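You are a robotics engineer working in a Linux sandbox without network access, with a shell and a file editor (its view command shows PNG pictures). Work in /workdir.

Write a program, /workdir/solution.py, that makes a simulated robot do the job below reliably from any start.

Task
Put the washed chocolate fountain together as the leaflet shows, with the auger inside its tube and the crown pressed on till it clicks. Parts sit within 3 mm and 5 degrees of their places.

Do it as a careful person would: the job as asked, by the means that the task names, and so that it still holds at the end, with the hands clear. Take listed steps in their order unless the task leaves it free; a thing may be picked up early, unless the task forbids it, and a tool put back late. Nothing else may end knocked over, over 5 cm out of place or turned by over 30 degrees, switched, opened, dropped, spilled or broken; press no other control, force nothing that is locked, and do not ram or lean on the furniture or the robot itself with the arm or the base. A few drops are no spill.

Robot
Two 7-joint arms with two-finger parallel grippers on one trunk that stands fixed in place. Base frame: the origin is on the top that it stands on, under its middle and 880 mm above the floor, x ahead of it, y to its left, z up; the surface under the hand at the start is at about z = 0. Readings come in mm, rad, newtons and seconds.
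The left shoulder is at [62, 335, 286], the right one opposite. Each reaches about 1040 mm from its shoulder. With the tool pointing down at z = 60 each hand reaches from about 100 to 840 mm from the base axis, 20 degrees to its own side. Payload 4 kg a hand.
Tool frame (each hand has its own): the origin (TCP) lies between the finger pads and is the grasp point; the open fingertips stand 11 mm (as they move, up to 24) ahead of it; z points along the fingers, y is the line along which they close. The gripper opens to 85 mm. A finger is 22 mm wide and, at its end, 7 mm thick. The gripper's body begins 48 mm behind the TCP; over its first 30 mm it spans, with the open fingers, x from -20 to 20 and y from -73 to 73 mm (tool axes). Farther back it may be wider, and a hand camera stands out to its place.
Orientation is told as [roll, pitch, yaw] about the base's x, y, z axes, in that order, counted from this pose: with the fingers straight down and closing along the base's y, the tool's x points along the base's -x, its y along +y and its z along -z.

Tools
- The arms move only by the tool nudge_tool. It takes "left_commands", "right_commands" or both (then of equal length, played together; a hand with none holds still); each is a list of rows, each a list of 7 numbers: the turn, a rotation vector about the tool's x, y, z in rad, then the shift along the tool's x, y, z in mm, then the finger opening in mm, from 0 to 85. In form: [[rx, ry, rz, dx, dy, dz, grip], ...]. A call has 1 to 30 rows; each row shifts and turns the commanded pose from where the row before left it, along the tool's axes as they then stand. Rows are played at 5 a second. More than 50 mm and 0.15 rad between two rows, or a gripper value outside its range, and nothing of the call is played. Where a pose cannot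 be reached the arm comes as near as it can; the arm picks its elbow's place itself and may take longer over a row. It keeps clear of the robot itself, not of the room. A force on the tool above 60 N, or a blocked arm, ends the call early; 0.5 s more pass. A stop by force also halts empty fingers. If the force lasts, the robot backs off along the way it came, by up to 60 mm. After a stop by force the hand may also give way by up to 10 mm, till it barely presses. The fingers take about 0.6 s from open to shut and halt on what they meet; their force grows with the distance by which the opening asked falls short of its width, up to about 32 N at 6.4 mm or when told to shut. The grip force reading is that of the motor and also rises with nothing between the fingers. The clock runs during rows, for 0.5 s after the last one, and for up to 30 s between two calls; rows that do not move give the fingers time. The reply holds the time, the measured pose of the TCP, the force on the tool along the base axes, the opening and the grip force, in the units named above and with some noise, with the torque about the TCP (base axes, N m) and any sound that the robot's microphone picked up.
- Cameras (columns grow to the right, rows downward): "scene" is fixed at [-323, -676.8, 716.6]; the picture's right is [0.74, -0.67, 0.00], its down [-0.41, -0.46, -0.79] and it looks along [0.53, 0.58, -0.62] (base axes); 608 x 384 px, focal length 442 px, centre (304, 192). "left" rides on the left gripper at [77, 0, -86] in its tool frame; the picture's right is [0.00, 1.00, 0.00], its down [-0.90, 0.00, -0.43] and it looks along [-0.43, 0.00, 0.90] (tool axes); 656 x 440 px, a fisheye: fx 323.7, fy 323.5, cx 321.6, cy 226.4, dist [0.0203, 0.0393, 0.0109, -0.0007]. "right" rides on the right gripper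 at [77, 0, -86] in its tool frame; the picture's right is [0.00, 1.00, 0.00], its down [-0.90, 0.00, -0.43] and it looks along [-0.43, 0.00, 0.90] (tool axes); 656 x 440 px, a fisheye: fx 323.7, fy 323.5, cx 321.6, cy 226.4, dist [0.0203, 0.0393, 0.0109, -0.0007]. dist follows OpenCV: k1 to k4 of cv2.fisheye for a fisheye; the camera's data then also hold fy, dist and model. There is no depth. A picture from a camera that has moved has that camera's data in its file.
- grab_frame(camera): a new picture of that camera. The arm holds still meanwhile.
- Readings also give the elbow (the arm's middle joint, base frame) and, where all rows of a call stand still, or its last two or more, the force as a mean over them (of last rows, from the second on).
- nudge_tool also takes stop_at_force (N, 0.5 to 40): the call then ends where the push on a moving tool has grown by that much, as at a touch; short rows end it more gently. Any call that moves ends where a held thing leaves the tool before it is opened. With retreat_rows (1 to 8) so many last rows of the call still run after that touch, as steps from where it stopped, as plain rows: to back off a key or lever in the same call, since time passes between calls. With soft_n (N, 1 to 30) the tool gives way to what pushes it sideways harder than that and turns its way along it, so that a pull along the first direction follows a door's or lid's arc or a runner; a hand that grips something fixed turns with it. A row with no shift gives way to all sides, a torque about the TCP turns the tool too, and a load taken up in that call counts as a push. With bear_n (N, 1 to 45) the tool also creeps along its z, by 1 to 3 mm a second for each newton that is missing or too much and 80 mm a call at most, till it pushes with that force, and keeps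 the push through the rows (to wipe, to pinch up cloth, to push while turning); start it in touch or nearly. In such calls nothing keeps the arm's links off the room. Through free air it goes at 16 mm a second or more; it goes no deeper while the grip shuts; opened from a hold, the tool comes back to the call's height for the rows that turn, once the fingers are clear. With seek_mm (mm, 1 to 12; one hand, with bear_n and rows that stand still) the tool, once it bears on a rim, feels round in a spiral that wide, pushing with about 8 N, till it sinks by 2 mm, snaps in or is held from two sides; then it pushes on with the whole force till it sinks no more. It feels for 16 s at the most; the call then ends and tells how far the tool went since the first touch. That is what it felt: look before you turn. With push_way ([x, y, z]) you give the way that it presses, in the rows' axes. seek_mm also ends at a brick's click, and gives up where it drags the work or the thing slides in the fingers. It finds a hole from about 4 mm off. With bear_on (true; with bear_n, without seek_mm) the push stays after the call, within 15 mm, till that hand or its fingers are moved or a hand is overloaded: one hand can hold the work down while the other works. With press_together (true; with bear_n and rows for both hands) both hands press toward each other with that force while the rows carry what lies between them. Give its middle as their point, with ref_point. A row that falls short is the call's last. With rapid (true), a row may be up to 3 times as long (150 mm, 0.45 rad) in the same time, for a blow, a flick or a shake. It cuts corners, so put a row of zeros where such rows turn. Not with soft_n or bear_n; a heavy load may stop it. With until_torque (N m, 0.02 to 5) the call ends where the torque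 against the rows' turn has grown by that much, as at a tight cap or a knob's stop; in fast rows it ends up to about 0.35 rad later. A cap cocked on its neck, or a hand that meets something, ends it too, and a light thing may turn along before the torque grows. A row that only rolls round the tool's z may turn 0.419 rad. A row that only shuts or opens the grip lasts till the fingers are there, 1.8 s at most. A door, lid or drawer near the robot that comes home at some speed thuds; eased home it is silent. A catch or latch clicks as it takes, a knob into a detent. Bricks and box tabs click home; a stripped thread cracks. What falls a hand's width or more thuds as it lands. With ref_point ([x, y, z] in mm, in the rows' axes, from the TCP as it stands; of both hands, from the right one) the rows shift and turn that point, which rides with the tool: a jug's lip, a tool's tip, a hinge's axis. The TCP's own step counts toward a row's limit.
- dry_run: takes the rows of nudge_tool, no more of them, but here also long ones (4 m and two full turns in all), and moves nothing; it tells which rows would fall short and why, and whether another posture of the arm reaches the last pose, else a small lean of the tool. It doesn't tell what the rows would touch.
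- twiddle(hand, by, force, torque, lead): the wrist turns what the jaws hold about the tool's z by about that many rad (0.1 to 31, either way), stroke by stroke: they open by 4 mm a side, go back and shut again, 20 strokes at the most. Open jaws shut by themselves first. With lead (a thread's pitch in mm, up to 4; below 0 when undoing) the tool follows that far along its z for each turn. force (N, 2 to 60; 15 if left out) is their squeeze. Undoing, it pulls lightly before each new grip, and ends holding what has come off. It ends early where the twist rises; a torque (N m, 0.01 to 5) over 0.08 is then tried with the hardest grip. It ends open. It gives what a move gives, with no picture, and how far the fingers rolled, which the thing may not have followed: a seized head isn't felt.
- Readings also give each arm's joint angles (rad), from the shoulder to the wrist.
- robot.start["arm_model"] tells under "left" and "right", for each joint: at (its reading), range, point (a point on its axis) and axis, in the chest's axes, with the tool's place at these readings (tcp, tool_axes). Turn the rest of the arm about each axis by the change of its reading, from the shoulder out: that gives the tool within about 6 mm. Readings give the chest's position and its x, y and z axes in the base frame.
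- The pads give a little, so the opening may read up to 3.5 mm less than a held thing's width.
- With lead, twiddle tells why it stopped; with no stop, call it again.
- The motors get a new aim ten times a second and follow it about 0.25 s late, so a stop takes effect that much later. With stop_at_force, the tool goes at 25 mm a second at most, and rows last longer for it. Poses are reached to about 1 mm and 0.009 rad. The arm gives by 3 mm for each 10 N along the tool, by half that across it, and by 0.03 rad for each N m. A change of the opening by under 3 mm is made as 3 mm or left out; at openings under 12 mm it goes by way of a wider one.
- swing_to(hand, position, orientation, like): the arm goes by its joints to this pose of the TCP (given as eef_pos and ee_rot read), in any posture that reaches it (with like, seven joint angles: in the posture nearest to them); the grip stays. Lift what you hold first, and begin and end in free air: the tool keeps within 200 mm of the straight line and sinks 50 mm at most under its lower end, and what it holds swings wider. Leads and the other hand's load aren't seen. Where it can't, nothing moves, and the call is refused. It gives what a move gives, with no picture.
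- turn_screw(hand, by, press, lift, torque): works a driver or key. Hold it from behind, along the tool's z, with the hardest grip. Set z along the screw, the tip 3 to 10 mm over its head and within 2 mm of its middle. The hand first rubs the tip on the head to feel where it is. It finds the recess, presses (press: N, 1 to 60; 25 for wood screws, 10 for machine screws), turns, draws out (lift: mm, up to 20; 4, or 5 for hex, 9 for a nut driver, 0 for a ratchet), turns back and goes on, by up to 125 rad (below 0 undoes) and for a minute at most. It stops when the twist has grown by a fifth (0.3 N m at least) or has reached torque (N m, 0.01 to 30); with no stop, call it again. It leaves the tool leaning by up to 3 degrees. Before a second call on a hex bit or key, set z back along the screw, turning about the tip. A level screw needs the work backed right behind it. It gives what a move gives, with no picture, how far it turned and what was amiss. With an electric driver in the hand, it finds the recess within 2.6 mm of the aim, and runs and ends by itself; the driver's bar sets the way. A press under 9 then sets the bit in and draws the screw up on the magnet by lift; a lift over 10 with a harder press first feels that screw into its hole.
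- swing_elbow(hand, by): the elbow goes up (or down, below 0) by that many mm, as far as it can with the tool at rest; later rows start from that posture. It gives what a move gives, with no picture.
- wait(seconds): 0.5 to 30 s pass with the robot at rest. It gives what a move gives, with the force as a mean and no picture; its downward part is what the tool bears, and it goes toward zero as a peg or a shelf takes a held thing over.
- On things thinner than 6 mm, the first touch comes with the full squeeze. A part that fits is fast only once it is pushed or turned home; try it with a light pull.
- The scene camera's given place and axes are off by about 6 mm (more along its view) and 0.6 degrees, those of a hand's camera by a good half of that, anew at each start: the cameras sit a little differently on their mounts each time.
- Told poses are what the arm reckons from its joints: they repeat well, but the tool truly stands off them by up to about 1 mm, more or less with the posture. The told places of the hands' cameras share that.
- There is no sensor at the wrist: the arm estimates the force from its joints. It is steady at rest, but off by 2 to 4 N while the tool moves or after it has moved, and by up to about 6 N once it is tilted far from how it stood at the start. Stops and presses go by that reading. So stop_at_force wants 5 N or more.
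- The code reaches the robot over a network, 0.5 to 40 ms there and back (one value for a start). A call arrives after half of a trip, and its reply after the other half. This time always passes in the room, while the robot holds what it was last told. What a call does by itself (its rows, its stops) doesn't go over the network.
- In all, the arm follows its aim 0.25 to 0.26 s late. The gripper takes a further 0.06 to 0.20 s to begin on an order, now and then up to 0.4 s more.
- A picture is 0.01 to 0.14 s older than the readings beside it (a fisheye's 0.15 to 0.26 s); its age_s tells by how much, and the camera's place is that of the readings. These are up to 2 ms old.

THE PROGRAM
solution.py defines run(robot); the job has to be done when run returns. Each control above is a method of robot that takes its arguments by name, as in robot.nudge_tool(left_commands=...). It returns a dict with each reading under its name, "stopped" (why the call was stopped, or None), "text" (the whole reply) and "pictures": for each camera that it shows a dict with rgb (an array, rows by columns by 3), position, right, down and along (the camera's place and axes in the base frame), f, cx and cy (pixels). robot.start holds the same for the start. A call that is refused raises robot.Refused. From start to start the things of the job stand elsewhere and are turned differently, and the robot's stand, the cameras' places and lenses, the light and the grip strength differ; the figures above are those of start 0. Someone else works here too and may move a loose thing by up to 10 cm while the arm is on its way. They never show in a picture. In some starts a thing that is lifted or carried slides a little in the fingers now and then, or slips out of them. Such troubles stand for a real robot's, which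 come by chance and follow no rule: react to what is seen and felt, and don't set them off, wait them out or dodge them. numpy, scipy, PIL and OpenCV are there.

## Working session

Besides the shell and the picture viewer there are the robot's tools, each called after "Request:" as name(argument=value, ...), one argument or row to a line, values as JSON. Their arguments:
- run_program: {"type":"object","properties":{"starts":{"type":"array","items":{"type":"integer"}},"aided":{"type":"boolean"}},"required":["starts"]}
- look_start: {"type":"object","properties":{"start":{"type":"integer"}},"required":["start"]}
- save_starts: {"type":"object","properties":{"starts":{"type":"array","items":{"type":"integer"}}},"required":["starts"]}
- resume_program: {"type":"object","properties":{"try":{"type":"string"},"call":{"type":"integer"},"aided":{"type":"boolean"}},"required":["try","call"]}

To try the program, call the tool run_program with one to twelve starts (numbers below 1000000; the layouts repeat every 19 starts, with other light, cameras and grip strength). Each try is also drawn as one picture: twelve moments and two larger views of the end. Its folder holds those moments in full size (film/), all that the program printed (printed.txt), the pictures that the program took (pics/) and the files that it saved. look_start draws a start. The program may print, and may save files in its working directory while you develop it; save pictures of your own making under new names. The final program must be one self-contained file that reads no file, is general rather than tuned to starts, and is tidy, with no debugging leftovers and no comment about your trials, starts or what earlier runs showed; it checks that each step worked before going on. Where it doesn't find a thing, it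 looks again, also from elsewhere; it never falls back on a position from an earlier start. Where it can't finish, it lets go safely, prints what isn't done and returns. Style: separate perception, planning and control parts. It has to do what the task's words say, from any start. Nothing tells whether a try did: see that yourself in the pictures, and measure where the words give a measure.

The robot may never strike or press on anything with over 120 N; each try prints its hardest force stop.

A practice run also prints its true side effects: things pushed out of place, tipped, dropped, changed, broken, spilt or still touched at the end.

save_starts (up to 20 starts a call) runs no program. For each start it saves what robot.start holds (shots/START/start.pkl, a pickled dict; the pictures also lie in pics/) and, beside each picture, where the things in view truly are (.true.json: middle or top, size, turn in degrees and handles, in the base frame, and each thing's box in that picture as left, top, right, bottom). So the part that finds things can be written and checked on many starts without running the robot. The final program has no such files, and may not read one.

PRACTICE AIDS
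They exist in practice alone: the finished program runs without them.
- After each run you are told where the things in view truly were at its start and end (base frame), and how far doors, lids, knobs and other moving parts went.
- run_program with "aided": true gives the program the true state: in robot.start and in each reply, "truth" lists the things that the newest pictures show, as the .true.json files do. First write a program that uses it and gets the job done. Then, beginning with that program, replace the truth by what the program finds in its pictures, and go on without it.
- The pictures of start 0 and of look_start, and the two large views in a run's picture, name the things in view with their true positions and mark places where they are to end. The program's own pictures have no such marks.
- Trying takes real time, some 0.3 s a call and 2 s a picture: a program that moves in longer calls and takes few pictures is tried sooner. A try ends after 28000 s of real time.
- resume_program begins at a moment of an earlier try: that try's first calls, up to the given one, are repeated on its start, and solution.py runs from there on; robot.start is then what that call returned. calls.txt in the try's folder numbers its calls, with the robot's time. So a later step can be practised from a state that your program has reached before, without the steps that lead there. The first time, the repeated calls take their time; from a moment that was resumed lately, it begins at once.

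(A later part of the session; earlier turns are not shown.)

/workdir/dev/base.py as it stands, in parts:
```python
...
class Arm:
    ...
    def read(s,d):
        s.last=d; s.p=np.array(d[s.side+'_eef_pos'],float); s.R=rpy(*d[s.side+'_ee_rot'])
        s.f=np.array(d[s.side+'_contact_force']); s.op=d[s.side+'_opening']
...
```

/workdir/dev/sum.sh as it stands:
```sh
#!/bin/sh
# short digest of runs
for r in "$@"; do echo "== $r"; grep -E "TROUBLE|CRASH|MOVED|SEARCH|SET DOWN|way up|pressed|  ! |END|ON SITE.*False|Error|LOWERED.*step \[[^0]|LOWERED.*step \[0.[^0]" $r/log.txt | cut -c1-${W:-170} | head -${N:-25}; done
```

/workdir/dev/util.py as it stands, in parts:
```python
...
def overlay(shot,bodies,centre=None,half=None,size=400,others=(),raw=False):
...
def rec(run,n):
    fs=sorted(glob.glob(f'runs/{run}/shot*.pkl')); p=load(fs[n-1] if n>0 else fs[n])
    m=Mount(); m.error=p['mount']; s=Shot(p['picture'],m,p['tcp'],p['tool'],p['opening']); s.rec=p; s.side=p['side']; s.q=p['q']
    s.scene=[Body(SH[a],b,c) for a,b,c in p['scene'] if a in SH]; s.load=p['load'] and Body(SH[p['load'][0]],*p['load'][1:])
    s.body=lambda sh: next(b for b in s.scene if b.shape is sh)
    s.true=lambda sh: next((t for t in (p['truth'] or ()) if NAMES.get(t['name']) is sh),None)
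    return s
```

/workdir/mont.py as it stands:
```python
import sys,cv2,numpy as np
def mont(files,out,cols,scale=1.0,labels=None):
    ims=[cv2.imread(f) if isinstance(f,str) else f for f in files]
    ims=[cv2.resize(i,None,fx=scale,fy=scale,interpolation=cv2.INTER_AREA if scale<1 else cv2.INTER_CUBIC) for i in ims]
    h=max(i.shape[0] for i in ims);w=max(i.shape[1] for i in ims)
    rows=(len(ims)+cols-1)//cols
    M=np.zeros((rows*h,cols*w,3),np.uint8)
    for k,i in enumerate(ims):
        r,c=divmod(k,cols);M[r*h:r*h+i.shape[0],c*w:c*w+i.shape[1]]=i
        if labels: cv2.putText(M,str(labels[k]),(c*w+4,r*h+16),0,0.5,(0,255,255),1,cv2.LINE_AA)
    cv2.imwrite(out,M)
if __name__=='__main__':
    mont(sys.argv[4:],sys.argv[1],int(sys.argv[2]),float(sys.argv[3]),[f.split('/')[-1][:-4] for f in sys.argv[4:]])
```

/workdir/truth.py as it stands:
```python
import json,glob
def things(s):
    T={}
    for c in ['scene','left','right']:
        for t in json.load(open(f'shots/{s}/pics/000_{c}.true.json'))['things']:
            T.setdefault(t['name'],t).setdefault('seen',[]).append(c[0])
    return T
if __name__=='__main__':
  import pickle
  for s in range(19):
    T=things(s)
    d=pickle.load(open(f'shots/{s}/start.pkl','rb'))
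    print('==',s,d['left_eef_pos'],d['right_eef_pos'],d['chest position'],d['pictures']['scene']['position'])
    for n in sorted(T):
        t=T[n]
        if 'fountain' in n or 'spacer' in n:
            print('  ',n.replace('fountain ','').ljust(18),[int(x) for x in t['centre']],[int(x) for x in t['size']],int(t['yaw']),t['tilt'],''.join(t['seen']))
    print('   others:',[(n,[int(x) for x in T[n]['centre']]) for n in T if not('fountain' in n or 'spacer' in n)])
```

```bash
cd /workdir && grep -vE "travel|swing|  shot|still" runs/017_start8/log.txt | sed -n '/candidates <tub/,$p' | cut -c1-190 | grep -v "bow" | head -36; echo; grep -vE "travel|swing|  shot|still" runs/017_start11/log.txt | sed -n '/PICK auger/,$p' | cut -c1-190 | head -36
```

```text
55 candidates <tub 0.44 [365.7,-437.6,16.3] t90.0 err[-0.3,-1.6,0.3] T90> <tub 0.28 [467.3,661.8,71.0] t0.0 err[101.3,1097.8,55.0] T90> <tub 0.20 [244.1,-638.1,16.3] t90.0 err[-121.9,-202.1,
114   closer <tub 0.40 [370.4,-434.0,16.3] t90.0 err[4.4,2.0,0.3] T90>
114 candidates <aug 0.39 [242.3,-354.0,75.5] t0.0 err[-0.7,-1.0,-0.5]> <aug 0.20 [386.4,-621.8,12.0] t90.0 err[143.4,-268.8,-64.0]> <aug 0.10 [255.1,-577.5,67.2] t3.3 err[12.1,-224.5,-8.8]>
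114 way up <tub 0.40 [370.4,-434.0,16.3] t90.0 err[4.4,2.0,0.3] T90> [0.4,-0.9,-0.0]
153 feel [14.3,-10.3,-42.7] -> [14.5,-10.9,-41.9] F [0.6,-0.8,1.2] False
153 at grip [0.8,0.3,-0.5]
155 gripped 42.00 [-0.8,0.0,1.0] [-0.1,0.1,-0.3]
157 CARRY aside [-82.8,-155.9,-35.3] [0.6]
162 marker <mot 0.54 [291.9,105.9,39.8] t0.1 err[-0.1,-1.1,-0.2]> [0.2,-0.8,0.1]
162 guide <mot 0.54 [292.0,105.9,39.8] t0.1 err[-0.0,-1.1,-0.2]> [0.0,0.0,0.1]
169 ease [0.7,-0.6,0.1] [-0.2,-0.0,-0.1] False
171 feel [-0.0,-0.0,-9.1] -> [-0.1,0.8,-9.4] F [1.6,-0.3,-0.7] False
172 feel [-0.0,-0.0,-10.7] -> [-0.1,-0.2,-10.5] F [1.8,-0.3,-1.5] False
174 feel [-0.0,-0.0,-12.2] -> [0.3,0.4,-7.2] F [1.1,-0.2,-2.3] True
201 PICK auger left cost 1.58 lean 0.20 depth 38 toward [0.4,-0.9,0.0]
203 seen <aug 0.46 [244.1,-353.2,75.5] t0.0 err[1.1,-0.2,-0.5]> [1.7,0.8,-0.0]
204 seen <aug 0.53 [243.9,-353.0,75.5] t0.0 err[0.9,-0.0,-0.5]> [-0.2,0.2,0.0]
209 feel [5.0,-9.5,-56.5] -> [6.4,-8.3,-57.2] F [1.1,-0.2,0.5] False
209 at grip [-0.7,-1.8,0.5]
211 gripped 23.50 [0.8,-1.0,0.9] [-0.2,0.6,-0.3]
213 load <aug 0.52 [243.2,-352.7,240.2] t0.3 err[1.2,0.3,0.2]> change [-0.1,-0.6,-0.0] [-0.1,-0.1,-0.0]
213 CARRY aside [-46.6,82.3,-9.4] [0.7]
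218   ! ['heard: thud', 'stopped in row 20 (left hand): the held thing left the tool; the commanded pose is now the measured one']
218 TROUBLE the auger slipped out of the left hand
220 SEARCH auger <aug 0.52 [249.0,-0.6,247.6] t0.9 err[-107.0,-32.6,236.6] T90>
242 candidates <aug 0.49 [354.7,31.2,11.9] t90.0 err[-1.3,-0.8,0.9] T90> <aug 0.12 [369.3,86.8,33.4] t75.9 err[13.3,54.8,22.4] T90>
266   closer <aug 0.51 [356.0,32.5,11.9] t90.0 err[-0.0,0.5,0.9] T90>
269 spots 11.90 [305.0,-90.0,0.0] [275.0,-150.0,0.0] [215.0,-135.0,0.0] [230.0,-225.0,0.0]
269 spots 65.00 [230.0,-180.0,0.0] [170.0,-135.0,0.0]
269 TROUBLE neither hand can take the auger
269 SEARCH auger <aug 0.51 [356.0,32.5,11.9] t90.0 err[-0.0,0.5,0.9] T90>
279 candidates <aug 0.45 [355.7,32.4,11.9] t90.0 err[-0.3,0.4,0.9] T90>
292   closer <aug 0.43 [355.7,32.2,11.9] t90.0 err[-0.3,0.2,0.9] T90>
296 spots 11.90 [305.0,-90.0,0.0] [215.0,-135.0,0.0] [290.0,-150.0,0.0] [245.0,-225.0,0.0]
296 spots 65.00 [245.0,-195.0,0.0] [215.0,-150.0,0.0]
296 TROUBLE neither hand can take the auger

179 PICK auger right cost 2.63 lean 0.20 depth 38 toward [0.6,0.8,-0.0]
180 seen <aug 0.49 [302.2,-408.8,76.1] t0.6 err[0.2,1.2,0.1]> [0.5,1.5,0.4]
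182 seen <aug 0.54 [301.6,-409.2,75.5] t0.1 err[-0.4,0.8,-0.5]> [-0.6,-0.4,-0.5]
186 feel [6.3,9.5,-55.8] -> [5.8,10.0,-55.1] F [1.5,-0.3,1.2] False
186 at grip [0.3,-0.7,-0.7]
188 gripped 22.80 [1.2,0.0,0.2] [-0.3,0.1,-0.1]
190 load <aug 0.44 [301.8,-408.9,239.9] t0.3 err[-0.2,1.1,-1.1]> change [0.2,-0.2,0.9] [-0.3,0.1,-0.1]
190 CARRY aside [-49.1,0.0,-9.7] [0.7]
196 load <aug 0.47 [264.6,-29.8,240.0] t0.2 err[0.6,0.2,-1.0]> change [0.1,-0.1,-0.6] [-0.2,-0.1,-0.0]
196 marker <bow 0.69 [290.2,15.2,71.0] t0.0 err[1.2,1.2,0.0]> [0.8,2.0,-0.1]
196 guide <bow 0.69 [290.2,15.2,71.0] t0.0 err[1.2,1.2,0.0]> [-0.0,0.0,-0.1]
199 load <aug 0.55 [290.0,14.9,161.8] t0.2 err[0.0,0.9,-0.2] T1> change [0.3,0.0,-0.1] [0.0,-0.1,0.0]
202 ease [-0.2,-0.0,-0.1] [-0.0,-0.3,-0.1] False
204 feel [-0.0,-0.0,-8.9] -> [-0.2,0.5,-9.0] F [0.5,-0.2,1.0] False
205 feel [-0.0,-0.0,-5.9] -> [0.0,-0.7,-5.1] F [0.5,0.7,0.1] False
207 feel [-0.0,-0.0,-12.8] -> [-0.2,0.1,-9.4] F [1.1,0.8,1.3] True
207 LOWERED auger step [0.0,0.0,0.0] foot [-0.6,0.0,-0.6] lowest 0.00
212 spots 16.30 [290.0,-210.0,0.0] [320.0,-255.0,0.0] [245.0,-180.0,0.0] [245.0,-240.0,0.0]
212 spots 65.00 [290.0,-210.0,0.0] [335.0,-240.0,0.0]
239 PICK tube left cost 3.14 lean 1.05 depth 36 toward [0.3,0.1,-1.0]
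240 seen <tub 0.42 [363.3,-533.2,16.3] t90.0 err[0.3,0.8,0.3] T90> [1.9,0.3,-0.0]
242 seen <tub 0.45 [363.5,-533.9,16.3] t90.0 err[0.5,0.1,0.3] T90> [0.2,-0.7,0.0]
246 feel [18.2,-25.1,-48.1] -> [16.9,-25.5,-49.3] F [-0.5,-0.2,1.2] False
246 at grip [0.3,-1.6,0.8]
248 gripped 33.20 [-0.4,0.6,1.5] [-1.2,1.7,-0.2]
249 load <tub 0.57 [363.3,-533.1,123.2] t90.2 err[0.3,-0.1,0.2] T90> change [0.5,1.1,0.5] [-0.2,-0.9,-0.3]
256 load <tub 0.46 [288.9,-210.4,123.8] t90.1 err[-0.1,0.6,0.8] T90> change [-0.4,-0.9,-0.5] [0.0,-0.2,0.1]
261 ease [0.2,-0.1,-0.3] [-0.1,-0.4,0.1] False
263 feel [-0.0,-0.0,-20.0] -> [-0.3,-0.6,-10.6] F [0.0,0.1,2.7] True
263 SET DOWN <tub 0.00 [290.1,-210.7,16.3] t90.0 err[0.1,-0.7,-0.7] T90>
284 spots 16.30 [230.0,-330.0,0.0] [215.0,-390.0,0.0] [275.0,-285.0,0.0] [320.0,-150.0,0.0]
284 spots 65.00
284 TROUBLE neither hand can take the tube
284 SEARCH tube <tub 0.00 [290.1,-210.7,16.3] t90.0 err[-0.9,-3.7,-0.7] T90>
296 candidates <tub 0.43 [291.3,-207.7,16.2] t90.0 err[0.3,-0.7,-0.8] T90> <tub 0.13 [485.9,-52.9,79.0] t0.0 err[194.9,154.1,62.0] T90> <tub 0.09 [390.1,-402.0,79.0] t0.0 err[99.1,-195.0,62.
313   closer <tub 0.42 [290.3,-207.7,16.3] t90.0 err[-0.7,-0.7,-0.7] T90>
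```

```bash
cd /workdir && grep -vE "travel|swing|still" runs/017_start16/log.txt | sed -n '/candidates <tub/,$p' | grep -E "tub|MOVED|sma|TROUBLE|!|SEARCH" | cut -c1-200 | head -50; N=12 dev/sum.sh runs/017_start12
```

```text
56 candidates <tub 0.47 [341.8,-539.7,16.3] t90.0 err[-1.2,-0.7,-0.7] T90> <tub 0.24 [469.3,638.7,71.0] t0.0 err[126.3,1177.7,54.0] T90> <tub 0.22 [180.3,655.6,16.3] t90.0 err[-162.7,1194.6,-0.7] T90>
107   closer <tub 0.45 [341.5,-539.5,16.3] t90.0 err[-1.5,-0.5,-0.7] T90>
107 way up <tub 0.45 [341.5,-539.5,16.3] t90.0 err[-1.5,-0.5,-0.7] T90> [-0.0,-1.0,0.0]
216 PICK tube right cost 4.26 lean 1.05 depth 36 toward [0.3,-0.0,-1.0]
216 seen <tub 0.51 [341.9,-537.6,16.3] t90.0 err[-1.1,1.4,-0.7] T90> [0.4,1.9,0.0]
218 seen <tub 0.56 [341.8,-537.7,16.4] t90.0 err[-1.2,1.3,-0.6] T90> [-0.1,-0.0,0.0]
228   MOVED probe thermometer power button [333.0, -754.0, 22.0] [323.0, -754.0, 22.0] T None None
230   MOVED probe thermometer [325.0, -673.0, 9.0] [332.0, -669.0, 11.0] T 0 175
230   MOVED probe thermometer power button [323.0, -754.0, 22.0] [332.0, -752.0, 5.0] T None None
230 load <tub 0.51 [341.3,-538.0,116.7] t87.6 err[-1.7,0.0,0.7] T88> change [5.5,3.0,9.0] [-1.2,-0.5,-2.0]
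238 load <tub 0.56 [288.4,-224.7,179.7] t0.6 err[-0.6,-0.7,1.7]> change [1.5,-1.6,-0.1] [-0.2,-0.2,-0.4]
245 SET DOWN <tub 0.00 [290.1,-224.6,71.0] t0.0 err[-0.9,-0.6,0.0] T1>
261 PICK tube right cost 1.47 lean 0.40 depth 36 toward [0.3,-1.0,0.0]
262 seen <tub 0.31 [289.5,-225.3,71.0] t0.0 err[-1.5,-0.3,-0.0]> [-0.5,-0.7,-0.0]
263 seen <tub 0.44 [289.8,-225.6,68.9] t0.3 err[-1.2,-0.6,-2.1]> [0.3,-0.3,-2.1]
271 load <tub 0.31 [288.2,-224.8,179.7] t0.5 err[-1.8,0.2,-1.3] T1> change [-1.5,0.4,-1.6] [0.4,0.4,0.2]
274 load <tub 0.41 [182.2,35.2,284.9] t0.3 err[-0.8,-0.8,-0.1]> change [1.3,-0.3,-1.0] [-0.1,0.1,-0.0]
277 load <tub 0.44 [277.9,33.6,281.2] t0.1 err[-0.1,-0.4,1.2]> change [0.1,-0.0,-1.2] [-0.1,-0.1,-0.0]
287 LOWERED tube step [0.0,0.0,0.0] foot [0.7,0.1,21.0] lowest 0.00
288 load <tub 0.49 [278.7,32.2,155.4] t0.1 err[0.7,0.2,0.4] T1> change [0.7,-0.1,0.4] [0.0,-0.1,0.0]
296 LOWERED tube step [0.0,0.0,0.0] foot [-0.7,0.4,0.9] lowest 0.00
298 ON SITE <tub 0.53 [276.7,32.5,128.7] t0.8 err[-0.3,-0.5,-1.3]> [-0.0,0.7,-1.3] True
331 guide <tub 0.59 [277.0,32.6,130.0] t0.1 err[0.0,-0.4,0.0]> [-0.1,-0.3,0.0]
369 guide <tub 0.72 [277.0,33.0,130.2] t0.1 err[-0.0,-0.0,0.2]> [-0.0,-0.2,0.2]
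403 guide <tub 0.70 [276.9,33.1,130.1] t0.1 err[-0.1,0.1,0.1]> [-0.2,0.1,0.1]
424 PICK small tier left cost 0.72 lean 0.60 depth 9.50 toward [-0.3,0.9,-0.0]
424 seen <sma 0.75 [247.1,298.2,23.0] t0.0 err[1.1,-0.8,-0.0]> [0.4,-1.0,0.1]
426 seen <sma 0.74 [247.3,298.1,23.0] t0.0 err[1.3,-0.9,0.0]> [0.2,-0.1,0.1]
432 load <sma 0.52 [247.6,298.1,123.0] t0.3 err[0.6,-0.9,0.0]> change [0.3,0.7,-0.4] [0.1,0.1,0.1]
435   ! ['heard: thud', 'stopped (left hand): the held thing left the tool; the commanded pose is now the measured one']
435 TROUBLE the small tier slipped out of the left hand
437 SEARCH small tier <sma 0.52 [302.6,238.9,146.7] t3.3 err[16.6,-24.1,123.7]>
449 candidates <sma 0.79 [286.5,263.4,22.9] t0.0 err[0.5,0.4,-0.1]> <sma 0.31 [512.1,167.8,22.9] t0.0 err[226.1,-95.2,-0.1]> <sma 0.11 [502.7,315.8,14.9] t0.0 err[216.7,52.8,-8.1]>
453 PICK small tier left cost 0.85 lean 0.60 depth 9.50 toward [0.2,1.0,-0.0]
454 seen <sma 0.75 [287.0,262.1,23.0] t0.0 err[1.0,-0.9,-0.0]> [0.5,-1.3,0.0]
456 seen <sma 0.73 [287.2,262.5,23.0] t0.0 err[1.2,-0.5,0.0]> [0.2,0.3,0.1]
462 load <sma 0.54 [287.6,263.0,122.7] t1.0 err[0.6,-1.0,-0.3]> change [-0.2,0.3,0.1] [0.6,-0.1,0.4]
466 load <sma 0.53 [214.7,-1.5,234.6] t1.0 err[-0.3,-0.5,-0.4] T2> change [-0.2,-0.5,-0.4] [-0.8,0.1,-0.6]
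466 guide <tub 0.55 [276.4,32.4,130.0] t0.1 err[-0.6,-0.6,-0.0]> [-0.0,0.2,-0.0]
468 load <sma 0.60 [276.0,32.2,229.2] t0.2 err[0.0,-0.8,0.2] T1> change [-0.4,0.4,-0.2] [0.2,-0.0,0.2]
477 LOWERED small tier step [0.0,0.0,0.0] foot [-0.2,0.2,0.3] lowest 0.00
479 ON SITE <sma 0.58 [276.2,33.2,174.4] t0.4 err[0.2,0.2,0.4]> [-0.1,0.8,0.5] True
499 guide <tub 0.66 [277.5,32.6,130.0] t0.0 err[0.5,-0.4,0.0]> [0.2,-0.1,0.0]
510   ! ['heard: snap']
== runs/017_start12
105 way up <tub 0.64 [249.1,-230.7,39.7] t106.5 err[-0.9,-1.7,0.7] T106> [-0.4,0.9,-0.3]
162 SET DOWN <tub 0.00 [169.3,-345.2,71.0] t0.0 err[0.3,-1.2,0.0] T1>
468   ! ['heard: snap']
470 pressed 14.00 [-0.8,0.1,13.6] True
483 END wall 664.39
```

```bash
cd /workdir && grep -A22 "PICK tube right cost 4.26" runs/017_start16/log.txt | cut -c1-140 | head -17; grep -E "shot" runs/017_start8/log.txt | sed -n '24,30p' | tr '\n' ' '; grep -B3 "^284 spots 16" runs/017_start11/log.txt | grep shot; cat > dev/v3.py <<'E'
from util import *
import re
def shot_at(run,t):
    return [int(m.group(2)) for m in re.finditer(r'(\d+)   shot (\d+)',open(f'runs/{run}/log.txt').read()) if int(m.group(1))>=t][0]
if __name__=='__main__':
  ims=[]
  for run,t in (('017_start16',216),('017_start16',218),('017_start16',229),('017_start16',100),('017_start8',250),('017_start11',284)):
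    s=rec(run,shot_at(run,t)); ims.append(overlay(s,[],None,85,656))
  mont(ims,'v/a.png',2)
E
python3 dev/v3.py
```

```text
216 PICK tube right cost 4.26 lean 1.05 depth 36 toward [0.3,-0.0,-1.0]
216   shot 25 right wall 286
216 seen <tub 0.51 [341.9,-537.6,16.3] t90.0 err[-1.1,1.4,-0.7] T90> [0.4,1.9,0.0]
216 still 0.52 of 0.51
218   shot 26 right wall 288
218 seen <tub 0.56 [341.8,-537.7,16.4] t90.0 err[-1.2,1.3,-0.6] T90> [-0.1,-0.0,0.0]
218 still 0.56 of 0.56
222 feel [13.3,28.5,-47.9] -> [11.8,29.2,-48.4] F [-0.1,-0.7,-1.2] False
222 at grip [-0.5,1.6,0.4]
228   MOVED probe thermometer power button [333.0, -754.0, 22.0] [323.0, -754.0, 22.0] T None None
228 gripped 36.00 [-0.2,-1.1,-1.0] [-0.2,-0.4,-0.3]
230   MOVED probe thermometer [325.0, -673.0, 9.0] [332.0, -669.0, 11.0] T 0 175
230   MOVED probe thermometer power button [323.0, -754.0, 22.0] [332.0, -752.0, 5.0] T None None
230   shot 27 right wall 300
230 load <tub 0.51 [341.3,-538.0,116.7] t87.6 err[-1.7,0.0,0.7] T88> change [5.5,3.0,9.0] [-1.2,-0.5,-2.0]
238   swing right 1.56 rad 5.1s
238   travel right #0 2.19 rad 7.7s tcp [294.5,-247.5,235.1] q [-1.3,0.8,-1.2,2.1,-0.2,1.1,2.0] qerr 0.02
259   shot 24 left wall 326 266   shot 25 left wall 332 269   shot 26 left wall 336 273   shot 27 left wall 342 279   shot 28 left wall 348 285   shot 29 left wall 356 292   shot 30 left wall 362 284   shot 29 right wall 342
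```

View /workdir/v/a.png

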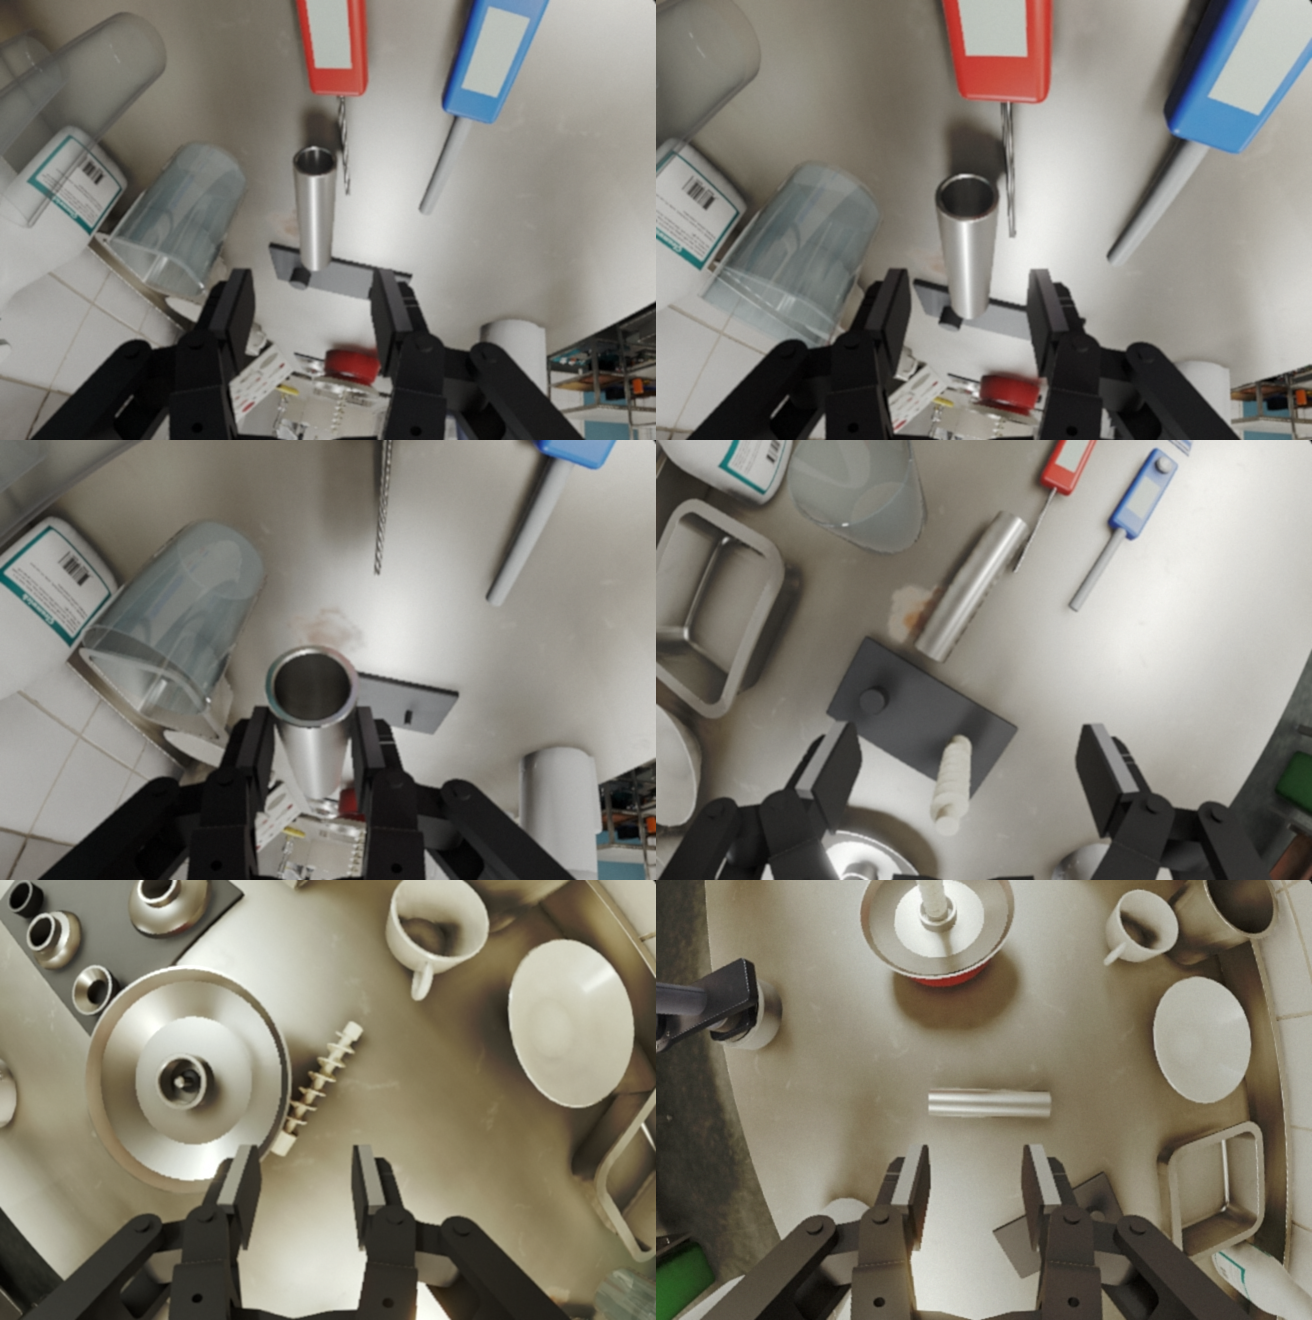

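```bash
cd /workdir && wc -l src/*.py && cat build.sh && ls runs | tail -30
```

```text
    90 src/00_head.py
   140 src/10_shapes.py
    49 src/11_kit.py
   191 src/20_camera.py
   281 src/30_find.py
   271 src/40_kin.py
    35 src/45_plan.py
   188 src/46_transfer.py
    54 src/50_scene.py
   172 src/60_hand.py
    60 src/62_arms.py
   186 src/64_scout.py
   290 src/70_job.py
  2007 total
#!/bin/sh
# lib.py: all with notes; solution.py: debug build, or with "final" the clean one
cd /workdir; cat src/*.py > lib.py
if [ "$1" = final ]; then grep -v '#dbg$' lib.py > solution.py; else cat lib.py dev/dbg.py $1 > solution.py; fi
printf '\ndef note(*a): pass\n' >> lib.py
010_start14
010_start16
010_start2
010_start3
010_start4
010_start6
010_start8
010_start9
011_start0
011_start10
011_start4
011_start9
012_start0
012_start10
012_start12
012_start4
013_start12
014_start12
015_start10
015_start11
015_start12
015_start8
016_start10
016_start11
016_start12
016_start8
017_start11
017_start12
017_start16
017_start8
```

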